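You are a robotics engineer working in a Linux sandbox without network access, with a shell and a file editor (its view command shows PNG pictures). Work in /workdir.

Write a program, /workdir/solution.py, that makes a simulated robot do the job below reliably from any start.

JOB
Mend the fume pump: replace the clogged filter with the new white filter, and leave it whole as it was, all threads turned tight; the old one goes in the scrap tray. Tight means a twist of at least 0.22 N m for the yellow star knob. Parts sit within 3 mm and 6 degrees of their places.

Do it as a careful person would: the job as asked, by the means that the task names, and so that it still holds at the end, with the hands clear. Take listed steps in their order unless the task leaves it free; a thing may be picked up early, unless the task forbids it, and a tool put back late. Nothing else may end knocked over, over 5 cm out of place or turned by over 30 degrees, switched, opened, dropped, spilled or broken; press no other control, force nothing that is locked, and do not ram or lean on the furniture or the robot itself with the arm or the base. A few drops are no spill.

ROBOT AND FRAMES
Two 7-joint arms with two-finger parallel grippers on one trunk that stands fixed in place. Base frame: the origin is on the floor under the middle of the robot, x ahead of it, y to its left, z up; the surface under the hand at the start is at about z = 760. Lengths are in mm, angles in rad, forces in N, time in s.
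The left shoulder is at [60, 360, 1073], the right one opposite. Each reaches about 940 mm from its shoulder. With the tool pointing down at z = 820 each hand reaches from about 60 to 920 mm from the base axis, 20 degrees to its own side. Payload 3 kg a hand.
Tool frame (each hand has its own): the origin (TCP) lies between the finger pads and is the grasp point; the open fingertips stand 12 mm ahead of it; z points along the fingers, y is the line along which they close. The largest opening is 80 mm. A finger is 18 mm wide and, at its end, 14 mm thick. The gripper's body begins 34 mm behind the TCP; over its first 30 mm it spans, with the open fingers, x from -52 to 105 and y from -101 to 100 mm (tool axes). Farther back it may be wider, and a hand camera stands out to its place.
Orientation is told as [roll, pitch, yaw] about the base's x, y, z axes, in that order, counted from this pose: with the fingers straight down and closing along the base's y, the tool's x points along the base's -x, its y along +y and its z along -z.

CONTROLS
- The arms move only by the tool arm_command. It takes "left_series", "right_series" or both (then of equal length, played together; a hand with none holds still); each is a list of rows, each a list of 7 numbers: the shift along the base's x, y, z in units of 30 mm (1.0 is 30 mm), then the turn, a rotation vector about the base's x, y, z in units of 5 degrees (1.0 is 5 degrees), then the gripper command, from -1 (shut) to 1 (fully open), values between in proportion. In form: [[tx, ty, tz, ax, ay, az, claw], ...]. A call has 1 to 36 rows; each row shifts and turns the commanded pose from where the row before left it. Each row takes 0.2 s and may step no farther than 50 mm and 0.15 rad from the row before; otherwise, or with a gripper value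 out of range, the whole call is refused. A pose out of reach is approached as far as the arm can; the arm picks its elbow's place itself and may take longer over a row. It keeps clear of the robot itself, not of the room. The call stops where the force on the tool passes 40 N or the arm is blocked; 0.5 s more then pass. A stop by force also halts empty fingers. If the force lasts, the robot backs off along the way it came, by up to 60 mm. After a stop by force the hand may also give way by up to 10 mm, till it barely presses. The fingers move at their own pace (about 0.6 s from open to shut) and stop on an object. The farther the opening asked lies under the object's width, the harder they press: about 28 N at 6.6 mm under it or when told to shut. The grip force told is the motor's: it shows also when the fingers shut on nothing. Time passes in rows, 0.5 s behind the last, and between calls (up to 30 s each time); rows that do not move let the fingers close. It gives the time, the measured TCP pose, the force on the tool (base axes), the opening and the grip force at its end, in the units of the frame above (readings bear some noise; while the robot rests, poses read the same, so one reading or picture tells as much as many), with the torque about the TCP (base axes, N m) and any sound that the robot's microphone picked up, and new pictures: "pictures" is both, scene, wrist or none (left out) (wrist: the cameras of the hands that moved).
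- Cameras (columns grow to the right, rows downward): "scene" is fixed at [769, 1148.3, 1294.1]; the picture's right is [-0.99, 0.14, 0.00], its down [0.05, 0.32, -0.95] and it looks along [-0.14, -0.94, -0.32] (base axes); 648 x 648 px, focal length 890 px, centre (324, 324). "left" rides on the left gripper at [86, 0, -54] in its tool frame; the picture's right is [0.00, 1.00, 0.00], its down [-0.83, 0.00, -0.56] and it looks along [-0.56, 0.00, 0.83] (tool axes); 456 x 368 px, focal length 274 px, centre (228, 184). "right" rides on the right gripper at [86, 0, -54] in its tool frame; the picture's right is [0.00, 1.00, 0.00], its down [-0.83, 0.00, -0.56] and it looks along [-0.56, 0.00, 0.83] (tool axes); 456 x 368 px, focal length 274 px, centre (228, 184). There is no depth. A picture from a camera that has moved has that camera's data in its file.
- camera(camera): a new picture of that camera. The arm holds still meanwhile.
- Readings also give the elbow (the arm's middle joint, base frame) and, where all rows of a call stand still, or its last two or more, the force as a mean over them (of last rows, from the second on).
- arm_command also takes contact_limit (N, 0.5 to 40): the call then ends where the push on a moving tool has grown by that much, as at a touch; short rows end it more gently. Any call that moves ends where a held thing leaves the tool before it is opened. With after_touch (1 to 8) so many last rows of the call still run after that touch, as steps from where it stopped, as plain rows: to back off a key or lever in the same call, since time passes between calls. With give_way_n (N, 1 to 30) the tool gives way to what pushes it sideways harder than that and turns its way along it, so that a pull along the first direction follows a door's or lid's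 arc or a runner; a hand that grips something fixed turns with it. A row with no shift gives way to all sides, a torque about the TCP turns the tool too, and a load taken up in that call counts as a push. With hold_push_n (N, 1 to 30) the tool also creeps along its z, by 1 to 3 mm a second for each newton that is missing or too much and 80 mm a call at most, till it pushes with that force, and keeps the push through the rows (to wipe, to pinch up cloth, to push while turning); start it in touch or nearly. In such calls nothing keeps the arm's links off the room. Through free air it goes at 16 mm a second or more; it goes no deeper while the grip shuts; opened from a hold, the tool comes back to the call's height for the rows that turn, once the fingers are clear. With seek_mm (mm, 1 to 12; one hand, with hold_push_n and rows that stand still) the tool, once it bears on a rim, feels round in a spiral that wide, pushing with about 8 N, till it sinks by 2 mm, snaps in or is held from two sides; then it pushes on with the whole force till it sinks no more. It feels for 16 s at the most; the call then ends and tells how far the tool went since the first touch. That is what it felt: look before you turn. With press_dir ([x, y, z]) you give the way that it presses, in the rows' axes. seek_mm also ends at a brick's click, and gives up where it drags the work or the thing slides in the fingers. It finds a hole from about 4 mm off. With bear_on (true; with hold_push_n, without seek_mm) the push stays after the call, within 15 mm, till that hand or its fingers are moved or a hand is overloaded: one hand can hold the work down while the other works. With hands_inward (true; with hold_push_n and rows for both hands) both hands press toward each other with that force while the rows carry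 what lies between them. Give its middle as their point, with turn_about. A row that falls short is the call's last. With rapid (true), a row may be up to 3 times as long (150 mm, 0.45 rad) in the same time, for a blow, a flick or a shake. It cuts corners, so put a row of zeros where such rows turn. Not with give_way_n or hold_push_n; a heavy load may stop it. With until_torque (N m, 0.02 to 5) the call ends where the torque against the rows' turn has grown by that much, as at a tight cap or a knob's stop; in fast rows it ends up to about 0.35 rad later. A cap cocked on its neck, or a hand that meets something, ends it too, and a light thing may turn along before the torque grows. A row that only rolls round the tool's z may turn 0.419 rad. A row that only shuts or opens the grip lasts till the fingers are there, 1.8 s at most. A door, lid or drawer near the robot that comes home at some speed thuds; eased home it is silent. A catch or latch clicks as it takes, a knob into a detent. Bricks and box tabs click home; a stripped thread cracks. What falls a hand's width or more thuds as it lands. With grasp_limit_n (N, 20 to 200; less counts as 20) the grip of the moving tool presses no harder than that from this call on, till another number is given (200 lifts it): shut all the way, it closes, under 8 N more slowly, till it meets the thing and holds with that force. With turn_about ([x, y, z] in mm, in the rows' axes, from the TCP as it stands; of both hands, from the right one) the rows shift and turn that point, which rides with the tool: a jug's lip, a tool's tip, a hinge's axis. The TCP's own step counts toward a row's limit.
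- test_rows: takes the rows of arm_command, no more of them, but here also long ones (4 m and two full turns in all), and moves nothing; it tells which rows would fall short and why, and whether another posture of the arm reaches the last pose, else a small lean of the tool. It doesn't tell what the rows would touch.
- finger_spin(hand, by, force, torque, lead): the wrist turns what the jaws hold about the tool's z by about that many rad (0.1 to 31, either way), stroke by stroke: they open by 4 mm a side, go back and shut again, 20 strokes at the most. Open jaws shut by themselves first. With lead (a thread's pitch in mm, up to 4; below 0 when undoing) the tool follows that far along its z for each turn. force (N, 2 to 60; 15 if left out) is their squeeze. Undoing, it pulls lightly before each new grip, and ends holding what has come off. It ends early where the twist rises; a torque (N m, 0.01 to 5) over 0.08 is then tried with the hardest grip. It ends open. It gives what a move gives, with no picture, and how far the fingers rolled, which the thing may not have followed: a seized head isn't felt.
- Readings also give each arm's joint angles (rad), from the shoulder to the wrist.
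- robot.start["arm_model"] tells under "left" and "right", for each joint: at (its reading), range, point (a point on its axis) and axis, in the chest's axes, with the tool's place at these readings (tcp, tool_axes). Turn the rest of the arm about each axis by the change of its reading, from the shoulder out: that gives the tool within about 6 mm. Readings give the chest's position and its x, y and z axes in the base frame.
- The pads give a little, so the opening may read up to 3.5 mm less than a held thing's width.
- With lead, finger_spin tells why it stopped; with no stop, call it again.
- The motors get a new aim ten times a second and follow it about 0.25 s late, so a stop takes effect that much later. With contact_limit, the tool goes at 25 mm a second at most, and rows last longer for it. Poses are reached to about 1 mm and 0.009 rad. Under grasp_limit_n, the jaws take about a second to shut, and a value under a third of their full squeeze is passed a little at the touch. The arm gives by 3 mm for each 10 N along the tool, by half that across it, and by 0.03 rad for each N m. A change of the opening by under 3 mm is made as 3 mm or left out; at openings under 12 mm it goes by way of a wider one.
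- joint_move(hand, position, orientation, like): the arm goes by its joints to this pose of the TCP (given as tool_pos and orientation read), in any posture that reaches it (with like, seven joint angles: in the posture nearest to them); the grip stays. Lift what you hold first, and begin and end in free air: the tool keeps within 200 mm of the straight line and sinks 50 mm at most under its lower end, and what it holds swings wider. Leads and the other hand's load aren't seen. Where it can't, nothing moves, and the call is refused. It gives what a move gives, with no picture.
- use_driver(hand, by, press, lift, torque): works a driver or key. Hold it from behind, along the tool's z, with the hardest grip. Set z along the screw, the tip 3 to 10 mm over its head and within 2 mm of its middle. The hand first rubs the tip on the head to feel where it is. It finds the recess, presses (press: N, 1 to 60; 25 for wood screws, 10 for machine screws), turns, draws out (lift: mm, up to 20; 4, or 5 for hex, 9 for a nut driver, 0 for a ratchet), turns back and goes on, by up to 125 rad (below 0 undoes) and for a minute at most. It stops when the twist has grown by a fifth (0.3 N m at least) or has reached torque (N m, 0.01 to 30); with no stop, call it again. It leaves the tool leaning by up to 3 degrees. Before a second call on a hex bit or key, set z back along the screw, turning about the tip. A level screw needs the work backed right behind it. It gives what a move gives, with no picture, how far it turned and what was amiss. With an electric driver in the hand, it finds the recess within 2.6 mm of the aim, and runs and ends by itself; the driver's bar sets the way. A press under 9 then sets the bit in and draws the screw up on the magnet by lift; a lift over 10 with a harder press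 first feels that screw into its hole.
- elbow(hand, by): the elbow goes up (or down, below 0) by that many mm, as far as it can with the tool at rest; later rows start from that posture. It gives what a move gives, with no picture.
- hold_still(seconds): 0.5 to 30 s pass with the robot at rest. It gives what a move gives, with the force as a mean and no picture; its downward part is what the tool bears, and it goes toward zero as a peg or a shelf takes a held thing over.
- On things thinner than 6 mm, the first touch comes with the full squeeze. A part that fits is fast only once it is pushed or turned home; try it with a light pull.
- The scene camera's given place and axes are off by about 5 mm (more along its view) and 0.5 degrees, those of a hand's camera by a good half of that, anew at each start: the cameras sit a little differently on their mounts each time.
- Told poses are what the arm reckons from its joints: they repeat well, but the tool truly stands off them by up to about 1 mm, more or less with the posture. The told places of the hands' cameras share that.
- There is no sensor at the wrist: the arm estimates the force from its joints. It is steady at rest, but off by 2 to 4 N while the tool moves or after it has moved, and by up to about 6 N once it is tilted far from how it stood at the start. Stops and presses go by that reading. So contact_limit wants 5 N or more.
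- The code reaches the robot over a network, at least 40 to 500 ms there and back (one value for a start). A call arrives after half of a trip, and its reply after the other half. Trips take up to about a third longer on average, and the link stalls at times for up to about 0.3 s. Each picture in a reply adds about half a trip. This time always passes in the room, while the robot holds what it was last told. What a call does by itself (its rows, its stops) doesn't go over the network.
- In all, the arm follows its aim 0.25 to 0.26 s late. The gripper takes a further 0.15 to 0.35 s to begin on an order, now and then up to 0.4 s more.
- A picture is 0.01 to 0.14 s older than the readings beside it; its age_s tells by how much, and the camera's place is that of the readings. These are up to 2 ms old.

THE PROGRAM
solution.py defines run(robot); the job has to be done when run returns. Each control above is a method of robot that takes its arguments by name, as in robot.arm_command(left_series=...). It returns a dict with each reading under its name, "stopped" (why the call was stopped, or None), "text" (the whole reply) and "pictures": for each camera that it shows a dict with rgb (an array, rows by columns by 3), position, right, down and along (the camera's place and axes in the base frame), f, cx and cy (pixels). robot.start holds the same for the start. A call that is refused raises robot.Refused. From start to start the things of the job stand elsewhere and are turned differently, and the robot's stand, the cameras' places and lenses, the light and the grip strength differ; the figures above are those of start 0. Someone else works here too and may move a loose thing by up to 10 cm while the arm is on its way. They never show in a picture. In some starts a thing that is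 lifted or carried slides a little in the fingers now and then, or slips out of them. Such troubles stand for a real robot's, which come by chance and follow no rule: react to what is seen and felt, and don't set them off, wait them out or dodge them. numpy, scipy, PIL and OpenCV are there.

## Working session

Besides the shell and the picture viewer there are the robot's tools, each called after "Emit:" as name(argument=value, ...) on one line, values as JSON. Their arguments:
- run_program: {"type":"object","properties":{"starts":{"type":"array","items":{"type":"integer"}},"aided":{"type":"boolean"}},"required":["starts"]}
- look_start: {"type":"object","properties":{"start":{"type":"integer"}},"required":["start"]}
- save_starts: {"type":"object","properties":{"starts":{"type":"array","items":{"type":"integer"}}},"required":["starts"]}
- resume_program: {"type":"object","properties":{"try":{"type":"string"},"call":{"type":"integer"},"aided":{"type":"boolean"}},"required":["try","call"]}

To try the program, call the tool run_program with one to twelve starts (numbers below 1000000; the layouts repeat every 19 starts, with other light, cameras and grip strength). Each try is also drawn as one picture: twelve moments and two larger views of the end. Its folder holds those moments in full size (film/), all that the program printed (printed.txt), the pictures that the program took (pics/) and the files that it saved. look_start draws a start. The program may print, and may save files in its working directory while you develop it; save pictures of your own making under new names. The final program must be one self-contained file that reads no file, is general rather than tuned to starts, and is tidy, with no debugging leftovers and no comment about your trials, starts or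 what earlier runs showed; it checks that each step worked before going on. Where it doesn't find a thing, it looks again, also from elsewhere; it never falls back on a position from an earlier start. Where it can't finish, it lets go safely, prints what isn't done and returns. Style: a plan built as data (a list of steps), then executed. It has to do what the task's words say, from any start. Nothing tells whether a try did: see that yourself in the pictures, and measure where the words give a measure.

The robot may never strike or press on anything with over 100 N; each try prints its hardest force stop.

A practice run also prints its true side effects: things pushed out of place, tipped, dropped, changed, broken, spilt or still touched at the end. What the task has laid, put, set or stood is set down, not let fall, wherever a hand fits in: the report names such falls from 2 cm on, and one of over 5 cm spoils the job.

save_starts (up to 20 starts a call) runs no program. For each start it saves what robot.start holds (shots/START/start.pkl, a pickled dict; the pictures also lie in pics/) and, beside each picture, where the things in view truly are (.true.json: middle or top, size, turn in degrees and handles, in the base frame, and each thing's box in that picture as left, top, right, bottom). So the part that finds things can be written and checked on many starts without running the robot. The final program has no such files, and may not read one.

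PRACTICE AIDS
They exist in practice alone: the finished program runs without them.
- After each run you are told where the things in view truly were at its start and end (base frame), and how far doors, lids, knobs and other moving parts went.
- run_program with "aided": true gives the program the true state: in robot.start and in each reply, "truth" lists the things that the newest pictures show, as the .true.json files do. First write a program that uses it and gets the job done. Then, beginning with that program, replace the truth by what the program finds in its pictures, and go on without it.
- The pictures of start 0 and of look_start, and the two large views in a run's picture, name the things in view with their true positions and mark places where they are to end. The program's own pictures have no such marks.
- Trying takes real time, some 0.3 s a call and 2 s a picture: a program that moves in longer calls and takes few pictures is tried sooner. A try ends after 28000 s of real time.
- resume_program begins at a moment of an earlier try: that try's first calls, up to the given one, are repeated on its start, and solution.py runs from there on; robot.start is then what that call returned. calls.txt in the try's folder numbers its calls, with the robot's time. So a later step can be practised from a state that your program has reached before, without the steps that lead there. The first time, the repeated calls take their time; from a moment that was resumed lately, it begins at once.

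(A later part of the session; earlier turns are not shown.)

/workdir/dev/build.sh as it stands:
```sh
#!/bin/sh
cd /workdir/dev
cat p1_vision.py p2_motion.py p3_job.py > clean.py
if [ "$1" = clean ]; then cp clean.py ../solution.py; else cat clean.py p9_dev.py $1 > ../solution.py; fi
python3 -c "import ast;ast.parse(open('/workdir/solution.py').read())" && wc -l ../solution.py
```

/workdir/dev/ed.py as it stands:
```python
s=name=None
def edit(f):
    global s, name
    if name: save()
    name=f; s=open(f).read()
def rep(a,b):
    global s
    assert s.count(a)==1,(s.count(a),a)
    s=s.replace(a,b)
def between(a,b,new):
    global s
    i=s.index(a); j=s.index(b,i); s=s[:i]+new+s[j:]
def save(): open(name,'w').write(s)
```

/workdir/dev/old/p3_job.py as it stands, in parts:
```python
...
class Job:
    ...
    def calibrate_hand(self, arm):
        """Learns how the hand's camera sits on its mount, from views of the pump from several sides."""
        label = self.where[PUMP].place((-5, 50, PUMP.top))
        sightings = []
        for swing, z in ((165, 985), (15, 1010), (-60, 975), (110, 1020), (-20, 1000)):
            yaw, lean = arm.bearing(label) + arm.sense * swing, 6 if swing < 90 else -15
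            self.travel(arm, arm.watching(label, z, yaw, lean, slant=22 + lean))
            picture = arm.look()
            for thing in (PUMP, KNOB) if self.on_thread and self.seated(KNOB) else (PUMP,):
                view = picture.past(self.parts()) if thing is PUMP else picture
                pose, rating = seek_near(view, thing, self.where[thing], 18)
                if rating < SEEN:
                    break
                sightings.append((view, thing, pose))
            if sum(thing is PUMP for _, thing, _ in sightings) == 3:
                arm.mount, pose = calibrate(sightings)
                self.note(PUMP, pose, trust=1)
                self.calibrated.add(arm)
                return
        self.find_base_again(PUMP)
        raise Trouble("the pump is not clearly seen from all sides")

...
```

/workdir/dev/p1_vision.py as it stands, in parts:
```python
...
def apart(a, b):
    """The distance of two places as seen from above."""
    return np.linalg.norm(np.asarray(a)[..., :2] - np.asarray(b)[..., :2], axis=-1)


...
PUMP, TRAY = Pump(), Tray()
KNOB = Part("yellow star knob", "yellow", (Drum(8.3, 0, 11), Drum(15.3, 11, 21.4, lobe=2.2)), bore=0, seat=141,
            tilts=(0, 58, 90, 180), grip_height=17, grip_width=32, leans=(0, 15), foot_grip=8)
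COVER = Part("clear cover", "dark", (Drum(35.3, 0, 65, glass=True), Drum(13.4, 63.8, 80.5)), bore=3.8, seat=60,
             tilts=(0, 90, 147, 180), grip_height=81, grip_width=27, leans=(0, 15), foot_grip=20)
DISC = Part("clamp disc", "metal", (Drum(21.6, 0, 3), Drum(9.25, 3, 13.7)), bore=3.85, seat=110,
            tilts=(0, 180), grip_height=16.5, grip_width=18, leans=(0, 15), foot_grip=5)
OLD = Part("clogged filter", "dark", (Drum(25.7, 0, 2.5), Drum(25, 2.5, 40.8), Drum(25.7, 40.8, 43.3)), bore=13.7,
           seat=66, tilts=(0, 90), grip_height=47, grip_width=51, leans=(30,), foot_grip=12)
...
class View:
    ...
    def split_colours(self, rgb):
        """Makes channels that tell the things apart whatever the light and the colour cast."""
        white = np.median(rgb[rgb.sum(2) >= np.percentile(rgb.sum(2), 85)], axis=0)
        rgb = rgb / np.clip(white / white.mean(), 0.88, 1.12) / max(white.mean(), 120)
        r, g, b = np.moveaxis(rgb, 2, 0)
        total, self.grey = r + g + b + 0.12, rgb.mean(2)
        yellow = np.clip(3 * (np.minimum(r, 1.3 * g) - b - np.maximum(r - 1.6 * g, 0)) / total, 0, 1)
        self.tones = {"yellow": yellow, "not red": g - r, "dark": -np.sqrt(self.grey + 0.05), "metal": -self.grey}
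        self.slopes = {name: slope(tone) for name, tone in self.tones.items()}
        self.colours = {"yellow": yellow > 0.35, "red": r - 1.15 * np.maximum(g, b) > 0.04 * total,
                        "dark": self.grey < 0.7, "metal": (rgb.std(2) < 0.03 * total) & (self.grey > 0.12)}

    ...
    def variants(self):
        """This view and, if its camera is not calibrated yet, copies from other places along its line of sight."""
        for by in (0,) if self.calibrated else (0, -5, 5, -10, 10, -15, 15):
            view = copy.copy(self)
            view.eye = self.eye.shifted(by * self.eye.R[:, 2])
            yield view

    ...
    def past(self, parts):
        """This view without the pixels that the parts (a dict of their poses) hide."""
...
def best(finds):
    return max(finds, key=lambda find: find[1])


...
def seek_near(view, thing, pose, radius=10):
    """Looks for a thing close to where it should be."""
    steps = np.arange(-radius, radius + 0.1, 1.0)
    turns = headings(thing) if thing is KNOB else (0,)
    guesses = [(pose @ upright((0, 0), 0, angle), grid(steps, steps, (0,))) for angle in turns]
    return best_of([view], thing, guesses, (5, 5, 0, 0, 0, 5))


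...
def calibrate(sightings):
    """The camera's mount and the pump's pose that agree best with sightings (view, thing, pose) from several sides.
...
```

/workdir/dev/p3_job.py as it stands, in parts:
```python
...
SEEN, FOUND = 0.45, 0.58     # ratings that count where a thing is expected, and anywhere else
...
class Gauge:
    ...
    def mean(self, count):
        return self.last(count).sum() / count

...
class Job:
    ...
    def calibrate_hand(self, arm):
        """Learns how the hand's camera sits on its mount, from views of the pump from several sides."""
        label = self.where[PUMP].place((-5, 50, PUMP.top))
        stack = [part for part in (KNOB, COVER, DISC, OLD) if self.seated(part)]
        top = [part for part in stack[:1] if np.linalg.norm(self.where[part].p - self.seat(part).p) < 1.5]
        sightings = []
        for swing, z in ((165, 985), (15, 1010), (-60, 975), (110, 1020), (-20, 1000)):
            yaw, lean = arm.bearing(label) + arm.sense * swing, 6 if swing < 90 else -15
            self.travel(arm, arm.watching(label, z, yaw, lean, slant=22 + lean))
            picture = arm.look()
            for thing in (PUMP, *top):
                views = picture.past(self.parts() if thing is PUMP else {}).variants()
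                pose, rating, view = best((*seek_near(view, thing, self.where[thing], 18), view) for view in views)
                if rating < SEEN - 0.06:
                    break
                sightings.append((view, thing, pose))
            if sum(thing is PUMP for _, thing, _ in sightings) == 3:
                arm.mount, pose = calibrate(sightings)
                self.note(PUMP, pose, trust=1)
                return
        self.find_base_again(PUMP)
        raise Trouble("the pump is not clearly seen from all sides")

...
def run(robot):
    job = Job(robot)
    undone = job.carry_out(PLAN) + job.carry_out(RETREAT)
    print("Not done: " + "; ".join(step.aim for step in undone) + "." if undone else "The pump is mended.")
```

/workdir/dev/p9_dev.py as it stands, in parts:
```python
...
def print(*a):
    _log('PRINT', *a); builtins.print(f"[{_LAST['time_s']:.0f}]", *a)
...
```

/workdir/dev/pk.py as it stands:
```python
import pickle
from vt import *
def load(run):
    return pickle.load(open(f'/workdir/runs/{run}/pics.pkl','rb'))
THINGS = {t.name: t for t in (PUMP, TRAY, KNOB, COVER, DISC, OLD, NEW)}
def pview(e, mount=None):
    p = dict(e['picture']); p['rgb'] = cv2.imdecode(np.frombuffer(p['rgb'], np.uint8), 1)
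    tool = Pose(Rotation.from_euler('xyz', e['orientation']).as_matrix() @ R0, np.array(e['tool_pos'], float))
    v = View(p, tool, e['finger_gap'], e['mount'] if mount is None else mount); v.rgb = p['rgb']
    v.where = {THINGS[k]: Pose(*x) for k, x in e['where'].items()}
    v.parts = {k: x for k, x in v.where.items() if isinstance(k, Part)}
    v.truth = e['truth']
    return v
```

```bash
cd /workdir/dev; python3 - <<'E'
from ed import *
edit('p1_vision.py')
rep('''        self.tones = {"yellow": yellow, "not red": g - r, "dark": -np.sqrt(self.grey + 0.05), "metal": -self.grey}
''','''        self.tones = {"yellow": yellow, "not red": g - 0.85 * r,
                      "dark": -np.sqrt(self.grey + 0.05), "metal": -self.grey}
''')
edit('p3_job.py')
rep("if rating < SEEN - 0.06:","if rating < SEEN:")
save()
E
./build.sh; cat margins.py; python3 margins.py 023 024 025 026 027 029 | cut -c1-260 | head -50
```

```text
1552 ../solution.py
import re,sys,glob,collections,numpy as np
R=collections.defaultdict(list); ev=[]
for pat in sys.argv[1:]:
  for f in sorted(glob.glob(f'/workdir/runs/{pat}*/log.txt')):
    run=f.split('/')[-2].replace('_start',':'); step=''; slipped=False
    for l in open(f):
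        if 'STEP' in l: step=l.split('STEP ')[1].strip()
        if 'slipped' in l: slipped=True
        m=re.search(r'\] (seek_\w+) ([a-z ]+?) (\[|None).*r=([\d.-]+)',l)
        if m:
            R[m[1],m[2]].append((float(m[4]),run+'@'+l[1:l.index('.')]))
            if m[1]=='seek_fallen': ev.append(run+(' slip ' if slipped else ' MOVED? ')+l.strip()[:100]); 
        if 'seek_mm' in l: ev.append(run+' SEEK '+step)
        if 'UNWIND' in l: ev.append(run+' unwind')
for k,v in sorted(R.items()):
    v.sort(); print(k[0][5:],k[1],len(v),f'med {np.median([a for a,_ in v]):.2f}',' '.join(f'{a}({b})' for a,b in v[:4]))
print('\n'.join(ev))
fallen clamp disc 14 med 0.81 0.73(026:336@327) 0.75(027:342@314) 0.76(026:389@417) 0.78(023:311@334)
fallen clear cover 7 med 0.83 0.81(024:314@389) 0.81(026:389@329) 0.82(027:350@343) 0.83(029:769@498)
fallen clogged filter 3 med 0.72 0.7(029:355@258) 0.72(026:335@262) 0.84(029:355@327)
fallen white filter 6 med 0.86 0.83(023:310@283) 0.83(024:314@284) 0.86(026:340@295) 0.87(024:312@337)
held clamp disc 216 med 0.78 0.54(029:361@344) 0.57(026:427@475) 0.62(025:370@420) 0.65(026:389@560)
held clear cover 213 med 0.77 0.65(024:321@178) 0.69(024:314@414) 0.69(025:330@350) 0.69(025:330@353)
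held clogged filter 142 med 0.65 0.52(023:304@280) 0.52(024:316@251) 0.53(023:302@257) 0.53(024:318@273)
held white filter 142 med 0.62 0.54(023:308@286) 0.54(023:310@313) 0.54(024:316@277) 0.55(024:320@289)
held yellow star knob 215 med 0.84 0.55(026:408@272) 0.65(027:349@442) 0.69(026:427@541) 0.7(025:370@477)
near clamp disc 306 med 0.68 0.05(023:300@299) 0.05(023:311@325) 0.07(027:343@312) 0.08(026:336@318)
near clear cover 289 med 0.79 0.0(029:769@488) 0.65(024:321@186) 0.69(026:389@363) 0.7(026:389@603)
near clogged filter 356 med 0.67 0.23(024:320@239) 0.28(023:302@235) 0.35(026:336@243) 0.36(024:320@230)
near fume pump 1319 med 0.71 0.13(029:353@247) 0.19(026:339@247) 0.19(027:446@795) 0.21(029:750@726)
near scrap tray 142 med 0.75 0.51(027:484@412) 0.53(023:306@293) 0.54(023:309@276) 0.54(026:339@268)
near white filter 148 med 0.62 0.0(023:310@274) 0.0(024:312@310) 0.0(024:314@276) 0.0(026:340@286)
near yellow star knob 495 med 0.72 0.41(029:356@12) 0.45(026:334@12) 0.47(029:750@10) 0.49(023:305@10)
wide fume pump 88 med 0.64 0.13(027:345@5) 0.16(023:307@4) 0.18(025:326@5) 0.45(023:304@5)
wide scrap tray 73 med 0.73 0.57(024:320@38) 0.58(024:320@32) 0.68(027:342@33) 0.69(024:320@40)
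wide white filter 71 med 0.87 0.82(024:322@40) 0.82(029:360@38) 0.84(024:320@45) 0.84(025:324@43)
023:300 MOVED? [307.0 #140] seek_fallen clamp disc [ 627.2 -417.9  765.2] head -12 tilt 1.0 r=0.80 (2.4s)
023:300 MOVED? [318.2 #144] seek_fallen clamp disc [ 627.  -417.8  765. ] head -14 tilt 1.6 r=0.79 (2.8s)
023:310 MOVED? [283.5 #126] seek_fallen white filter [ 800.4 -117.6  780.2] head 10 tilt 0.6 r=0.83 (14.0s)
023:311 MOVED? [334.6 #140] seek_fallen clamp disc [ 551.4 -118.2  765.4] head 14 tilt 0.9 r=0.78 (3.3s)
024:312 MOVED? [319.9 #126] seek_fallen white filter [758.4 -99.  780.9] head 3 tilt 0.1 r=0.89 (7.5s)
024:312 MOVED? [337.4 #130] seek_fallen white filter [758.3 -98.9 781. ] head -0 tilt 0.1 r=0.87 (17.3s)
024:314 MOVED? [284.8 #126] seek_fallen white filter [ 701.7 -202.1  780.2] head -11 tilt 0.8 r=0.83 (28.0s)
024:314 slip [389.1 #166] seek_fallen clear cover [ 746.3 -524.3  799.2] head 7 tilt 0.3 r=0.81 (10.8s)
025:332 slip [327.7 #132] seek_fallen clamp disc [783.7  18.5 876.4] head 0 tilt 1.6 r=0.84 (41.2s)
025:333 SEEK put the clamp disc back
026:335 slip [262.6 #117] seek_fallen clogged filter [734.9 -81.4 847.7] head 1 tilt 1.1 r=0.72 (47.2s)
026:336 MOVED? [327.2 #140] seek_fallen clamp disc [ 749.4 -531.4  764.1] head 1 tilt 1.1 r=0.73 (2.8s)
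026:337 slip [420.4 #160] seek_fallen clear cover [ 633.9 -437.1  799. ] head 5 tilt 0.1 r=0.84 (12.9s)
026:340 MOVED? [295.6 #126] seek_fallen white filter [776.6 -46.2 779.6] head 11 tilt 0.6 r=0.86 (18.9s)
026:389 slip [329.5 #119] seek_fallen clear cover [787.3  16.9 859.8] head 6 tilt 0.2 r=0.81 (32.2s)
026:389 slip [417.2 #145] seek_fallen clamp disc [ 821.3 -161.4  765.7] head 12 tilt 1.2 r=0.76 (3.1s)
026:427 SEEK put the clamp disc back
027:342 MOVED? [314.9 #140] seek_fallen clamp disc [ 716.9 -325.1  764.6] head -7 tilt 0.9 r=0.75 (2.8s)
027:343 MOVED? [321.3 #140] seek_fallen clamp disc [ 591.1 -284.2  765.6] head -4 tilt 0.9 r=0.79 (2.6s)
027:343 SEEK put the clamp disc back
027:343 SEEK put the cover back
027:349 SEEK screw the knob on tight
027:350 slip [343.8 #160] seek_fallen clear cover [ 720.4 -434.8  800.3] head -11 tilt 0.5 r=0.82 (3.8s)
027:465 slip [429.5 #184] seek_fallen clamp disc [ 828.7 -213.5  765.6] head 11 tilt 1.8 r=0.82 (3.7s)
027:465 SEEK screw the knob on tight
027:484 slip [338.8 #133] seek_fallen clamp disc [ 797.4 -177.8  766. ] head 12 tilt 1.0 r=0.82 (3.7s)
027:484 SEEK screw the knob on tight
029:354 slip [191.2 #85] seek_fallen clear cover [ 749.8 -497.   799.7] head 2 tilt 0.5 r=0.84 (4.2s)
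029:354 slip [235.9 #109] seek_fallen clamp disc [735.  -80.9 876.3] head 0 tilt 1.6 r=0.81 (29.3s)
029:354 slip [365.4 #159] seek_fallen white filter [ 774.7 -233.1  780.6] head -4 tilt 0.6 r=0.88 (16.7s)
029:355 slip [258.6 #117] seek_fallen clogged filter [737.4  20.  846.9] head 0 tilt 0.7 r=0.70 (50.7s)
```

```bash
cd /workdir/dev; cat > t36.py <<'E'
from pk import *
import sys,glob,re,time
from multiprocessing import Pool
np.set_printoptions(precision=2,suppress=True,linewidth=200)
def one(run):
    P=load(run)
    cal=[e for e in P if e['side']=='left' and not e['mount'].any() and 'white filter' in e['where'] and e['tool_pos'][2]<1025][:3]
    old=next((e['mount'] for e in P if e['side']=='left' and e['mount'].any()),None)
    if len(cal)<3 or old is None: return None
    S=[];rs=[]
    for e in cal:
        pic=pview(e); top=next(p for p in (KNOB,COVER,DISC,OLD) if p in pic.where and apart(pic.where[p].p,pic.where[PUMP].p)<25)
        for th in (PUMP,top):
            po,ra,w=best((*seek_near(w,th,pic.where[th],18),w) for w in pic.past(pic.parts if th is PUMP else {}).variants()); rs.append(ra)
            if ra>0.45: S.append((w,th,po))
    m,p=calibrate(S); return run[-3:],np.array(rs),old[2],m-old,(p.p-pic.where[PUMP].p)[:2]
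if __name__=='__main__':
    runs=[d.split('/')[-1] for d in sorted(glob.glob('/workdir/runs/02[3-79]*'))]
    with Pool(2) as pool: R=[r for r in pool.map(one,runs) if r]
    rs=np.array([r[1] for r in R]); print(len(R),'pump',np.percentile(rs[:,::2],[0,2,10,50]),'top',np.percentile(rs[:,1::2],[0,2,10,50]))
    d=np.array([np.r_[r[3],r[4]] for r in R]); print(d.mean(0),d.std(0),np.abs(d).max(0),sep='\n')
    for r in sorted(R,key=lambda r:r[1].min())[:5]: print(*r)
E
time OMP_NUM_THREADS=1 timeout 570 python3 t36.py
```

```text
71 pump [0.65 0.68 0.73 0.77] top [0.56 0.58 0.6  0.66]
[ 0.08  0.05 -0.09  0.01 -0.03  0.04 -0.15  0.1 ]
[0.21 0.36 0.13 0.08 0.05 0.05 0.95 1.01]
[0.85 1.87 0.46 0.39 0.2  0.21 2.31 2.6 ]
357 [0.72 0.56 0.72 0.75 0.7  0.64] 2.0863127022564214 [ 0.08 -0.15 -0.23 -0.05 -0.04  0.08] [-0.92  0.66]
329 [0.74 0.64 0.75 0.7  0.73 0.57] 2.6614901441764403 [ 0.09  0.17 -0.08  0.03 -0.05  0.14] [ 1.34 -0.46]
318 [0.78 0.61 0.73 0.68 0.76 0.58] -5.509977857448313 [ 0.15 -0.02 -0.13 -0.02 -0.06  0.09] [0.71 1.04]
731 [0.77 0.63 0.76 0.74 0.77 0.58] 6.073185972302519 [ 0.25  0.55  0.08  0.11 -0.09  0.12] [1.28 0.45]
750 [0.72 0.62 0.76 0.68 0.65 0.58] -1.335746938593915 [-0.11  0.15  0.12  0.02  0.02  0.04] [0.69 1.62]
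real	1m33.257s
user	2m54.992s
sys	0m7.767s
```

Emit:
run_program(starts=[358,362,363,364,365,366,367,368,369,371,372,373])

```text
start 358: the program ran to its end; ended at 517 s after 257 calls; force stops 0; side effects: none; picture: runs/030_start358/film.png
truly, at the start (base frame, mm): white filter middle [658.0, -195.0, 782.0], turned 65.0 degrees; clamp disc middle [635.0, -30.0, 877.0], turned -90.0 degrees; clear cover middle [635.0, -30.0, 861.0], turned -90.0 degrees; yellow star knob middle [635.0, -30.0, 912.0], turned -90.0 degrees; clogged filter middle [635.0, -30.0, 848.0], turned -90.0 degrees; scrap tray top [665.0, 215.0, 762.0], turned -90.0 degrees; scrap tray middle [665.0, 215.0, 770.0], turned -90.0 degrees; fume pump middle [635.0, 7.0, 836.0], turned -90.0 degrees; hex key middle [765.0, -190.0, 762.0], turned -85.0 degrees; cross screwdriver middle [775.0, 210.0, 772.0], turned -87.0 degrees
truly, at the end (base frame, mm): white filter middle [634.0, -32.0, 848.0], turned 48.0 degrees; clamp disc middle [634.0, -31.0, 877.0], turned -23.0 degrees; clear cover middle [635.0, -31.0, 860.0], turned -93.0 degrees; yellow star knob middle [634.0, -32.0, 912.0], turned 23.0 degrees; clogged filter middle [663.0, 216.0, 784.0], turned -69.0 degrees; scrap tray top [665.0, 215.0, 762.0], turned -90.0 degrees
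truly, parts that move: cell tester button slides from 0 (shut) to 7 (open) mm: -0 at the start, -0 to -0 on the way, -0 at the end; parts scale tare button slides from 0 (shut) to 2 (open) mm: -0 at the start, -0 to -0 on the way, -0 at the end; reflow plate dial turns from 0 (shut) to 120 (open) degrees: 0 at the start, 0 to 0 on the way, 0 at the end; cell tester contact slides from 0 (shut) to 7 (open) mm: -0 at the start, -0 to -0 on the way, -0 at the end
[517] The pump is mended.

start 362: the program ran to its end; ended at 531 s after 251 calls; force stops 0; side effects: none; picture: runs/030_start362/film.png
truly, at the start (base frame, mm): white filter middle [564.0, -106.0, 782.0], turned 4.0 degrees; clamp disc middle [635.0, 20.0, 877.0], turned -90.0 degrees; clear cover middle [635.0, 20.0, 861.0], turned -90.0 degrees; yellow star knob middle [635.0, 20.0, 912.0], turned -90.0 degrees; clogged filter middle [635.0, 20.0, 848.0], turned -90.0 degrees; scrap tray top [665.0, 265.0, 762.0], turned -90.0 degrees; magnifying glass middle [980.0, -60.0, 1129.0], turned -90.0 degrees; scrap tray middle [665.0, 265.0, 770.0], turned -90.0 degrees; safety goggles middle [1060.0, -280.0, 1157.0], turned -90.0 degrees; fume pump middle [635.0, 57.0, 836.0], turned -90.0 degrees; cross screwdriver middle [775.0, 260.0, 772.0], turned -87.0 degrees; parts scale tare button middle [784.0, 405.0, 779.0], slid to -0.0 (shut 0.0, open 2.0); marker pen middle [765.0, -300.0, 769.0], turned -94.0 degrees; nut middle [797.0, 131.0, 765.0], turned -90.0 degrees; hex key middle [765.0, -140.0, 762.0], turned -85.0 degrees; pliers middle [842.0, 270.0, 768.0], turned -96.0 degrees
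truly, at the end (base frame, mm): white filter middle [634.0, 18.0, 848.0], turned 10.0 degrees; clamp disc middle [635.0, 18.0, 877.0], turned -81.0 degrees; clear cover middle [635.0, 19.0, 860.0], turned -92.0 degrees; yellow star knob middle [635.0, 18.0, 912.0], turned 29.0 degrees; clogged filter middle [663.0, 266.0, 784.0], turned -68.0 degrees; scrap tray top [665.0, 265.0, 762.0], turned -90.0 degrees
truly, parts that move: parts scale tare button slides from 0 (shut) to 2 (open) mm: -0 at the start, -0 to -0 on the way, -0 at the end; cell tester button slides from 0 (shut) to 7 (open) mm: -0 at the start, -0 to -0 on the way, -0 at the end; reflow plate dial turns from 0 (shut) to 120 (open) degrees: 0 at the start, 0 to 0 on the way, 0 at the end; cell tester contact slides from 0 (shut) to 7 (open) mm: -0 at the start, -0 to -0 on the way, -0 at the end
[531] The pump is mended.

start 363: the program ran to its end; ended at 498 s after 245 calls; force stops 0; side effects: none; picture: runs/030_start363/film.png
truly, at the start (base frame, mm): white filter middle [783.0, -186.0, 782.0], turned -103.0 degrees; clamp disc middle [735.0, -30.0, 877.0], turned -90.0 degrees; clear cover middle [735.0, -30.0, 861.0], turned -90.0 degrees; yellow star knob middle [735.0, -30.0, 912.0], turned -90.0 degrees; clogged filter middle [735.0, -30.0, 848.0], turned -90.0 degrees; scrap tray top [765.0, 215.0, 762.0], turned -90.0 degrees; scrap tray middle [765.0, 215.0, 770.0], turned -90.0 degrees
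truly, at the end (base frame, mm): white filter middle [736.0, -32.0, 848.0], turned -111.0 degrees; clamp disc middle [737.0, -32.0, 877.0], turned -18.0 degrees; clear cover middle [736.0, -32.0, 860.0], turned -90.0 degrees; yellow star knob middle [737.0, -32.0, 912.0], turned 16.0 degrees; clogged filter middle [763.0, 216.0, 784.0], turned -70.0 degrees; scrap tray top [765.0, 215.0, 762.0], turned -90.0 degrees
truly, parts that move: cell tester button slides from 0 (shut) to 7 (open) mm: -0 at the start, -0 to -0 on the way, -0 at the end; parts scale tare button slides from 0 (shut) to 2 (open) mm: -0 at the start, -0 to -0 on the way, -0 at the end; reflow plate dial turns from 0 (shut) to 120 (open) degrees: 0 at the start, 0 to 0 on the way, 0 at the end; cell tester contact slides from 0 (shut) to 7 (open) mm: -0 at the start, -0 to -0 on the way, -0 at the end
[498] The pump is mended.

start 364: the program ran to its end; ended at 513 s after 253 calls; force stops 0; side effects: none; picture: runs/030_start364/film.png
truly, at the start (base frame, mm): white filter middle [489.0, -95.0, 782.0], turned 102.0 degrees; clamp disc middle [585.0, 20.0, 877.0], turned -90.0 degrees; clear cover middle [585.0, 20.0, 861.0], turned -90.0 degrees; yellow star knob middle [585.0, 20.0, 912.0], turned -90.0 degrees; clogged filter middle [585.0, 20.0, 848.0], turned -90.0 degrees; scrap tray top [615.0, 265.0, 762.0], turned -90.0 degrees; hex key middle [715.0, -140.0, 762.0], turned -85.0 degrees; marker pen middle [715.0, -300.0, 769.0], turned -94.0 degrees; scrap tray middle [615.0, 265.0, 770.0], turned -90.0 degrees; fume pump middle [585.0, 57.0, 836.0], turned -90.0 degrees; magnifying glass middle [930.0, -60.0, 1129.0], turned -90.0 degrees; cross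 screwdriver middle [725.0, 260.0, 772.0], turned -87.0 degrees; pasted lamp board middle [780.0, -280.0, 762.0], turned -98.0 degrees; parts scale tare button middle [734.0, 405.0, 779.0], slid to -0.0 (shut 0.0, open 2.0); pliers middle [792.0, 270.0, 768.0], turned -96.0 degrees; nut middle [747.0, 131.0, 765.0], turned -90.0 degrees
truly, at the end (base frame, mm): white filter middle [585.0, 19.0, 848.0], turned 102.0 degrees; clear cover middle [585.0, 19.0, 860.0], turned -95.0 degrees; clogged filter middle [613.0, 264.0, 784.0], turned -66.0 degrees; scrap tray top [615.0, 265.0, 762.0], turned -90.0 degrees; scrap tray middle [615.0, 265.0, 770.0], turned -90.0 degrees; parts scale tare button middle [734.0, 405.0, 779.0], slid to -0.0 (shut 0.0, open 2.0); aa battery middle [736.0, -516.0, 767.0], turned -104.0 degrees
truly, parts that move: parts scale tare button slides from 0 (shut) to 2 (open) mm: -0 at the start, -0 to -0 on the way, -0 at the end; cell tester button slides from 0 (shut) to 7 (open) mm: -0 at the start, -0 to -0 on the way, -0 at the end; reflow plate dial turns from 0 (shut) to 120 (open) degrees: 0 at the start, 0 to 0 on the way, 0 at the end; cell tester contact slides from 0 (shut) to 7 (open) mm: -0 at the start, -0 to -0 on the way, -0 at the end
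[513] The pump is mended.

start 365: the program ran to its end; ended at 620 s after 288 calls; force stops 0; side effects: none; picture: runs/030_start365/film.png
truly, at the start (base frame, mm): white filter middle [657.0, -131.0, 782.0], turned 168.0 degrees; clamp disc middle [735.0, 20.0, 877.0], turned -90.0 degrees; clear cover middle [735.0, 20.0, 861.0], turned -90.0 degrees; yellow star knob middle [735.0, 20.0, 912.0], turned -90.0 degrees; clogged filter middle [735.0, 20.0, 848.0], turned -90.0 degrees; scrap tray top [765.0, 265.0, 762.0], turned -90.0 degrees
truly, at the end (base frame, mm): white filter middle [736.0, 18.0, 848.0], turned 174.0 degrees; clamp disc middle [735.0, 18.0, 877.0], turned -21.0 degrees; clear cover middle [735.0, 18.0, 860.0], turned -87.0 degrees; yellow star knob middle [736.0, 18.0, 912.0], turned 26.0 degrees; clogged filter middle [764.0, 266.0, 784.0], turned -83.0 degrees; scrap tray top [765.0, 265.0, 762.0], turned -90.0 degrees
truly, parts that move: cell tester button slides from 0 (shut) to 7 (open) mm: -0 at the start, -0 to -0 on the way, -0 at the end; parts scale tare button slides from 0 (shut) to 2 (open) mm: -0 at the start, -0 to -0 on the way, -0 at the end; reflow plate dial turns from 0 (shut) to 120 (open) degrees: 0 at the start, 0 to 0 on the way, 0 at the end; cell tester contact slides from 0 (shut) to 7 (open) mm: -0 at the start, -0 to -0 on the way, -0 at the end
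[187] Trouble with the step 'set the cover aside': the clear cover has slipped out of the fingers.
[528] Trouble with the step 'screw the knob on tight': the yellow star knob does not come tight.
[620] The pump is mended.

start 366: the program ran to its end; ended at 526 s after 245 calls; force stops 0; side effects: none; picture: runs/030_start366/film.png
truly, at the start (base frame, mm): white filter middle [817.0, -163.0, 782.0], turned -50.0 degrees; clamp disc middle [735.0, 20.0, 877.0], turned -90.0 degrees; clear cover middle [735.0, 20.0, 861.0], turned -90.0 degrees; yellow star knob middle [735.0, 20.0, 912.0], turned -90.0 degrees; clogged filter middle [735.0, 20.0, 848.0], turned -90.0 degrees; scrap tray top [765.0, 265.0, 762.0], turned -90.0 degrees; marker pen middle [865.0, -300.0, 769.0], turned -94.0 degrees
truly, at the end (base frame, mm): white filter middle [735.0, 19.0, 848.0], turned -36.0 degrees; clamp disc middle [735.0, 19.0, 877.0], turned -85.0 degrees; clear cover middle [736.0, 19.0, 860.0], turned -91.0 degrees; yellow star knob middle [735.0, 19.0, 912.0], turned 75.0 degrees; clogged filter middle [763.0, 265.0, 784.0], turned -71.0 degrees; scrap tray top [766.0, 265.0, 762.0], turned -90.0 degrees
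truly, parts that move: cell tester button slides from 0 (shut) to 7 (open) mm: -0 at the start, -0 to -0 on the way, -0 at the end; parts scale tare button slides from 0 (shut) to 2 (open) mm: -0 at the start, -0 to -0 on the way, -0 at the end; reflow plate dial turns from 0 (shut) to 120 (open) degrees: 0 at the start, 0 to 0 on the way, 0 at the end; cell tester contact slides from 0 (shut) to 7 (open) mm: -0 at the start, -0 to -0 on the way, -0 at the end
[526] The pump is mended.

start 367: the program ran to its end; ended at 570 s after 250 calls; force stops 0; side effects: none; picture: runs/030_start367/film.png
truly, at the start (base frame, mm): white filter middle [729.0, -105.0, 782.0], turned 22.0 degrees; clamp disc middle [735.0, 20.0, 877.0], turned -90.0 degrees; clear cover middle [735.0, 20.0, 861.0], turned -90.0 degrees; yellow star knob middle [735.0, 20.0, 912.0], turned -90.0 degrees; clogged filter middle [735.0, 20.0, 848.0], turned -90.0 degrees; scrap tray top [765.0, 265.0, 762.0], turned -90.0 degrees; scrap tray middle [765.0, 265.0, 770.0], turned -90.0 degrees
truly, at the end (base frame, mm): white filter middle [734.0, 18.0, 848.0], turned 29.0 degrees; clamp disc middle [735.0, 19.0, 877.0], turned -83.0 degrees; clear cover middle [735.0, 19.0, 860.0], turned -91.0 degrees; yellow star knob middle [735.0, 19.0, 912.0], turned 6.0 degrees; clogged filter middle [762.0, 265.0, 784.0], turned -71.0 degrees; scrap tray top [766.0, 265.0, 762.0], turned -90.0 degrees
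truly, parts that move: cell tester button slides from 0 (shut) to 7 (open) mm: -0 at the start, -0 to -0 on the way, -0 at the end; parts scale tare button slides from 0 (shut) to 2 (open) mm: -0 at the start, -0 to -0 on the way, -0 at the end; reflow plate dial turns from 0 (shut) to 120 (open) degrees: 0 at the start, 0 to 0 on the way, 0 at the end
[570] The pump is mended.

start 368: the program ran to its end; ended at 566 s after 269 calls; force stops 0; side effects: none; picture: runs/030_start368/film.png
truly, at the start (base frame, mm): white filter middle [658.0, -251.0, 782.0], turned 43.0 degrees; clamp disc middle [635.0, 20.0, 877.0], turned -90.0 degrees; clear cover middle [635.0, 20.0, 861.0], turned -90.0 degrees; yellow star knob middle [635.0, 20.0, 912.0], turned -90.0 degrees; clogged filter middle [635.0, 20.0, 848.0], turned -90.0 degrees; scrap tray top [665.0, 265.0, 762.0], turned -90.0 degrees; fume pump middle [635.0, 57.0, 836.0], turned -90.0 degrees; hex key middle [765.0, -140.0, 762.0], turned -85.0 degrees; scrap tray middle [665.0, 265.0, 770.0], turned -90.0 degrees; marker pen middle [765.0, -300.0, 769.0], turned -94.0 degrees; cross screwdriver middle [775.0, 260.0, 772.0], turned -87.0 degrees
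truly, at the end (base frame, mm): white filter middle [634.0, 18.0, 848.0], turned 78.0 degrees; clamp disc middle [634.0, 18.0, 877.0], turned -80.0 degrees; clear cover middle [634.0, 18.0, 860.0], turned -101.0 degrees; yellow star knob middle [634.0, 18.0, 912.0], turned -27.0 degrees; clogged filter middle [664.0, 265.0, 784.0], turned -69.0 degrees; scrap tray top [665.0, 265.0, 762.0], turned -90.0 degrees
truly, parts that move: cell tester button slides from 0 (shut) to 7 (open) mm: -0 at the start, -0 to -0 on the way, -0 at the end; parts scale tare button slides from 0 (shut) to 2 (open) mm: -0 at the start, -0 to -0 on the way, -0 at the end; reflow plate dial turns from 0 (shut) to 120 (open) degrees: 0 at the start, 0 to 0 on the way, 0 at the end; cell tester contact slides from 0 (shut) to 7 (open) mm: -0 at the start, -0 to -0 on the way, -0 at the end
[178] Trouble with the step 'set the cover aside': the clear cover has slipped out of the fingers.
[226] Trouble with the step 'set the clamp disc aside': the clamp disc has slipped out of the fingers.
[566] The pump is mended.

start 369: the program ran to its end; ended at 570 s after 250 calls; force stops 0; side effects: none; picture: runs/030_start369/film.png
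truly, at the start (base frame, mm): white filter middle [733.0, -190.0, 782.0], turned 110.0 degrees; clamp disc middle [685.0, 20.0, 877.0], turned -90.0 degrees; clear cover middle [685.0, 20.0, 861.0], turned -90.0 degrees; yellow star knob middle [685.0, 20.0, 912.0], turned -90.0 degrees; clogged filter middle [685.0, 20.0, 848.0], turned -90.0 degrees; scrap tray top [715.0, 265.0, 762.0], turned -90.0 degrees; scrap tray middle [715.0, 265.0, 770.0], turned -90.0 degrees; fume pump middle [685.0, 57.0, 836.0], turned -90.0 degrees; cross screwdriver middle [825.0, 260.0, 772.0], turned -87.0 degrees; parts scale tare button middle [834.0, 405.0, 779.0], slid to -0.0 (shut 0.0, open 2.0)
truly, at the end (base frame, mm): white filter middle [684.0, 18.0, 848.0], turned 114.0 degrees; clamp disc middle [685.0, 19.0, 877.0], turned -84.0 degrees; clear cover middle [685.0, 19.0, 860.0], turned -93.0 degrees; yellow star knob middle [684.0, 19.0, 912.0], turned 19.0 degrees; clogged filter middle [713.0, 264.0, 784.0], turned -70.0 degrees; scrap tray top [715.0, 265.0, 762.0], turned -90.0 degrees
truly, parts that move: parts scale tare button slides from 0 (shut) to 2 (open) mm: -0 at the start, -0 to -0 on the way, -0 at the end; cell tester button slides from 0 (shut) to 7 (open) mm: -0 at the start, -0 to -0 on the way, -0 at the end; reflow plate dial turns from 0 (shut) to 120 (open) degrees: 0 at the start, 0 to 0 on the way, 0 at the end; cell tester contact slides from 0 (shut) to 7 (open) mm: -0 at the start, -0 to -0 on the way, -0 at the end
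[570] The pump is mended.

start 371: the program ran to its end; ended at 612 s after 253 calls; force stops 0; side effects: none; picture: runs/030_start371/film.png
truly, at the start (base frame, mm): white filter middle [692.0, -257.0, 782.0], turned -141.0 degrees; clamp disc middle [785.0, -80.0, 877.0], turned -90.0 degrees; clear cover middle [785.0, -80.0, 861.0], turned -90.0 degrees; yellow star knob middle [785.0, -80.0, 912.0], turned -90.0 degrees; clogged filter middle [785.0, -80.0, 848.0], turned -90.0 degrees; scrap tray top [815.0, 165.0, 762.0], turned -90.0 degrees
truly, at the end (base frame, mm): white filter middle [785.0, -81.0, 848.0], turned -138.0 degrees; clamp disc middle [785.0, -82.0, 877.0], turned 87.0 degrees; clear cover middle [786.0, -81.0, 860.0], turned -89.0 degrees; yellow star knob middle [785.0, -82.0, 912.0], turned 1.0 degrees; clogged filter middle [813.0, 165.0, 784.0], turned -73.0 degrees; scrap tray top [815.0, 165.0, 762.0], turned -90.0 degrees
truly, parts that move: cell tester button slides from 0 (shut) to 7 (open) mm: -0 at the start, -0 to -0 on the way, -0 at the end; parts scale tare button slides from 0 (shut) to 2 (open) mm: -0 at the start, -0 to -0 on the way, -0 at the end; reflow plate dial turns from 0 (shut) to 120 (open) degrees: 0 at the start, 0 to 0 on the way, 0 at the end
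[612] The pump is mended.

start 372: the program ran to its end; ended at 551 s after 257 calls; force stops 0; side effects: none; picture: runs/030_start372/film.png
truly, at the start (base frame, mm): white filter middle [641.0, -216.0, 782.0], turned -8.0 degrees; clamp disc middle [635.0, -80.0, 877.0], turned -90.0 degrees; clear cover middle [635.0, -80.0, 861.0], turned -90.0 degrees; yellow star knob middle [635.0, -80.0, 912.0], turned -90.0 degrees; clogged filter middle [635.0, -80.0, 848.0], turned -90.0 degrees; scrap tray top [665.0, 165.0, 762.0], turned -90.0 degrees; fume pump middle [635.0, -43.0, 836.0], turned -90.0 degrees; scrap tray middle [665.0, 165.0, 770.0], turned -90.0 degrees; hex key middle [765.0, -240.0, 762.0], turned -85.0 degrees; parts scale tare button middle [784.0, 305.0, 779.0], slid to -0.0 (shut 0.0, open 2.0); cross screwdriver middle [775.0, 160.0, 772.0], turned -87.0 degrees; marker pen middle [765.0, -400.0, 769.0], turned -94.0 degrees; pliers middle [842.0, 170.0, 768.0], turned -96.0 degrees; cooling tray middle [850.0, -180.0, 768.0], turned -90.0 degrees; parts scale middle [870.0, 360.0, 769.0], turned -90.0 degrees; pasted lamp board middle [830.0, -380.0, 762.0], turned -98.0 degrees
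truly, at the end (base frame, mm): white filter middle [634.0, -80.0, 848.0], turned 6.0 degrees; clamp disc middle [634.0, -80.0, 877.0], turned -88.0 degrees; clear cover middle [634.0, -80.0, 860.0], turned -83.0 degrees; yellow star knob middle [633.0, -80.0, 912.0], turned 21.0 degrees; clogged filter middle [664.0, 166.0, 784.0], turned -70.0 degrees; scrap tray top [665.0, 165.0, 762.0], turned -90.0 degrees
truly, parts that move: parts scale tare button slides from 0 (shut) to 2 (open) mm: -0 at the start, -0 to -0 on the way, -0 at the end; cell tester button slides from 0 (shut) to 7 (open) mm: -0 at the start, -0 to -0 on the way, -0 at the end; reflow plate dial turns from 0 (shut) to 120 (open) degrees: 0 at the start, 0 to 0 on the way, 0 at the end; cell tester contact slides from 0 (shut) to 7 (open) mm: -0 at the start, -0 to -0 on the way, -0 at the end
[551] The pump is mended.

start 373: the program ran to its end; ended at 545 s after 261 calls; force stops 0; side effects: none; picture: runs/030_start373/film.png
truly, at the start (base frame, mm): white filter middle [774.0, -230.0, 782.0], turned 152.0 degrees; clamp disc middle [735.0, -80.0, 877.0], turned -90.0 degrees; clear cover middle [735.0, -80.0, 861.0], turned -90.0 degrees; yellow star knob middle [735.0, -80.0, 912.0], turned -90.0 degrees; clogged filter middle [735.0, -80.0, 848.0], turned -90.0 degrees; scrap tray top [765.0, 165.0, 762.0], turned -90.0 degrees; scrap tray middle [765.0, 165.0, 770.0], turned -90.0 degrees; sticky notes middle [1090.0, 240.0, 1125.0], turned -90.0 degrees; cross screwdriver middle [875.0, 160.0, 772.0], turned -87.0 degrees; fume pump middle [735.0, -43.0, 836.0], turned -90.0 degrees; marker pen middle [865.0, -400.0, 769.0], turned -94.0 degrees
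truly, at the end (base frame, mm): white filter middle [734.0, -82.0, 848.0], turned 130.0 degrees; clamp disc middle [734.0, -82.0, 877.0], turned -34.0 degrees; clear cover middle [734.0, -82.0, 860.0], turned -93.0 degrees; yellow star knob middle [733.0, -82.0, 912.0], turned 71.0 degrees; clogged filter middle [765.0, 164.0, 784.0], turned -72.0 degrees; scrap tray top [765.0, 165.0, 762.0], turned -90.0 degrees
truly, parts that move: cell tester button slides from 0 (shut) to 7 (open) mm: -0 at the start, -0 to -0 on the way, -0 at the end; parts scale tare button slides from 0 (shut) to 2 (open) mm: -0 at the start, -0 to -0 on the way, -0 at the end; reflow plate dial turns from 0 (shut) to 120 (open) degrees: 0 at the start, 0 to 0 on the way, 0 at the end; cell tester contact slides from 0 (shut) to 7 (open) mm: -0 at the start, -0 to -0 on the way, -0 at the end
[545] The pump is mended.
```

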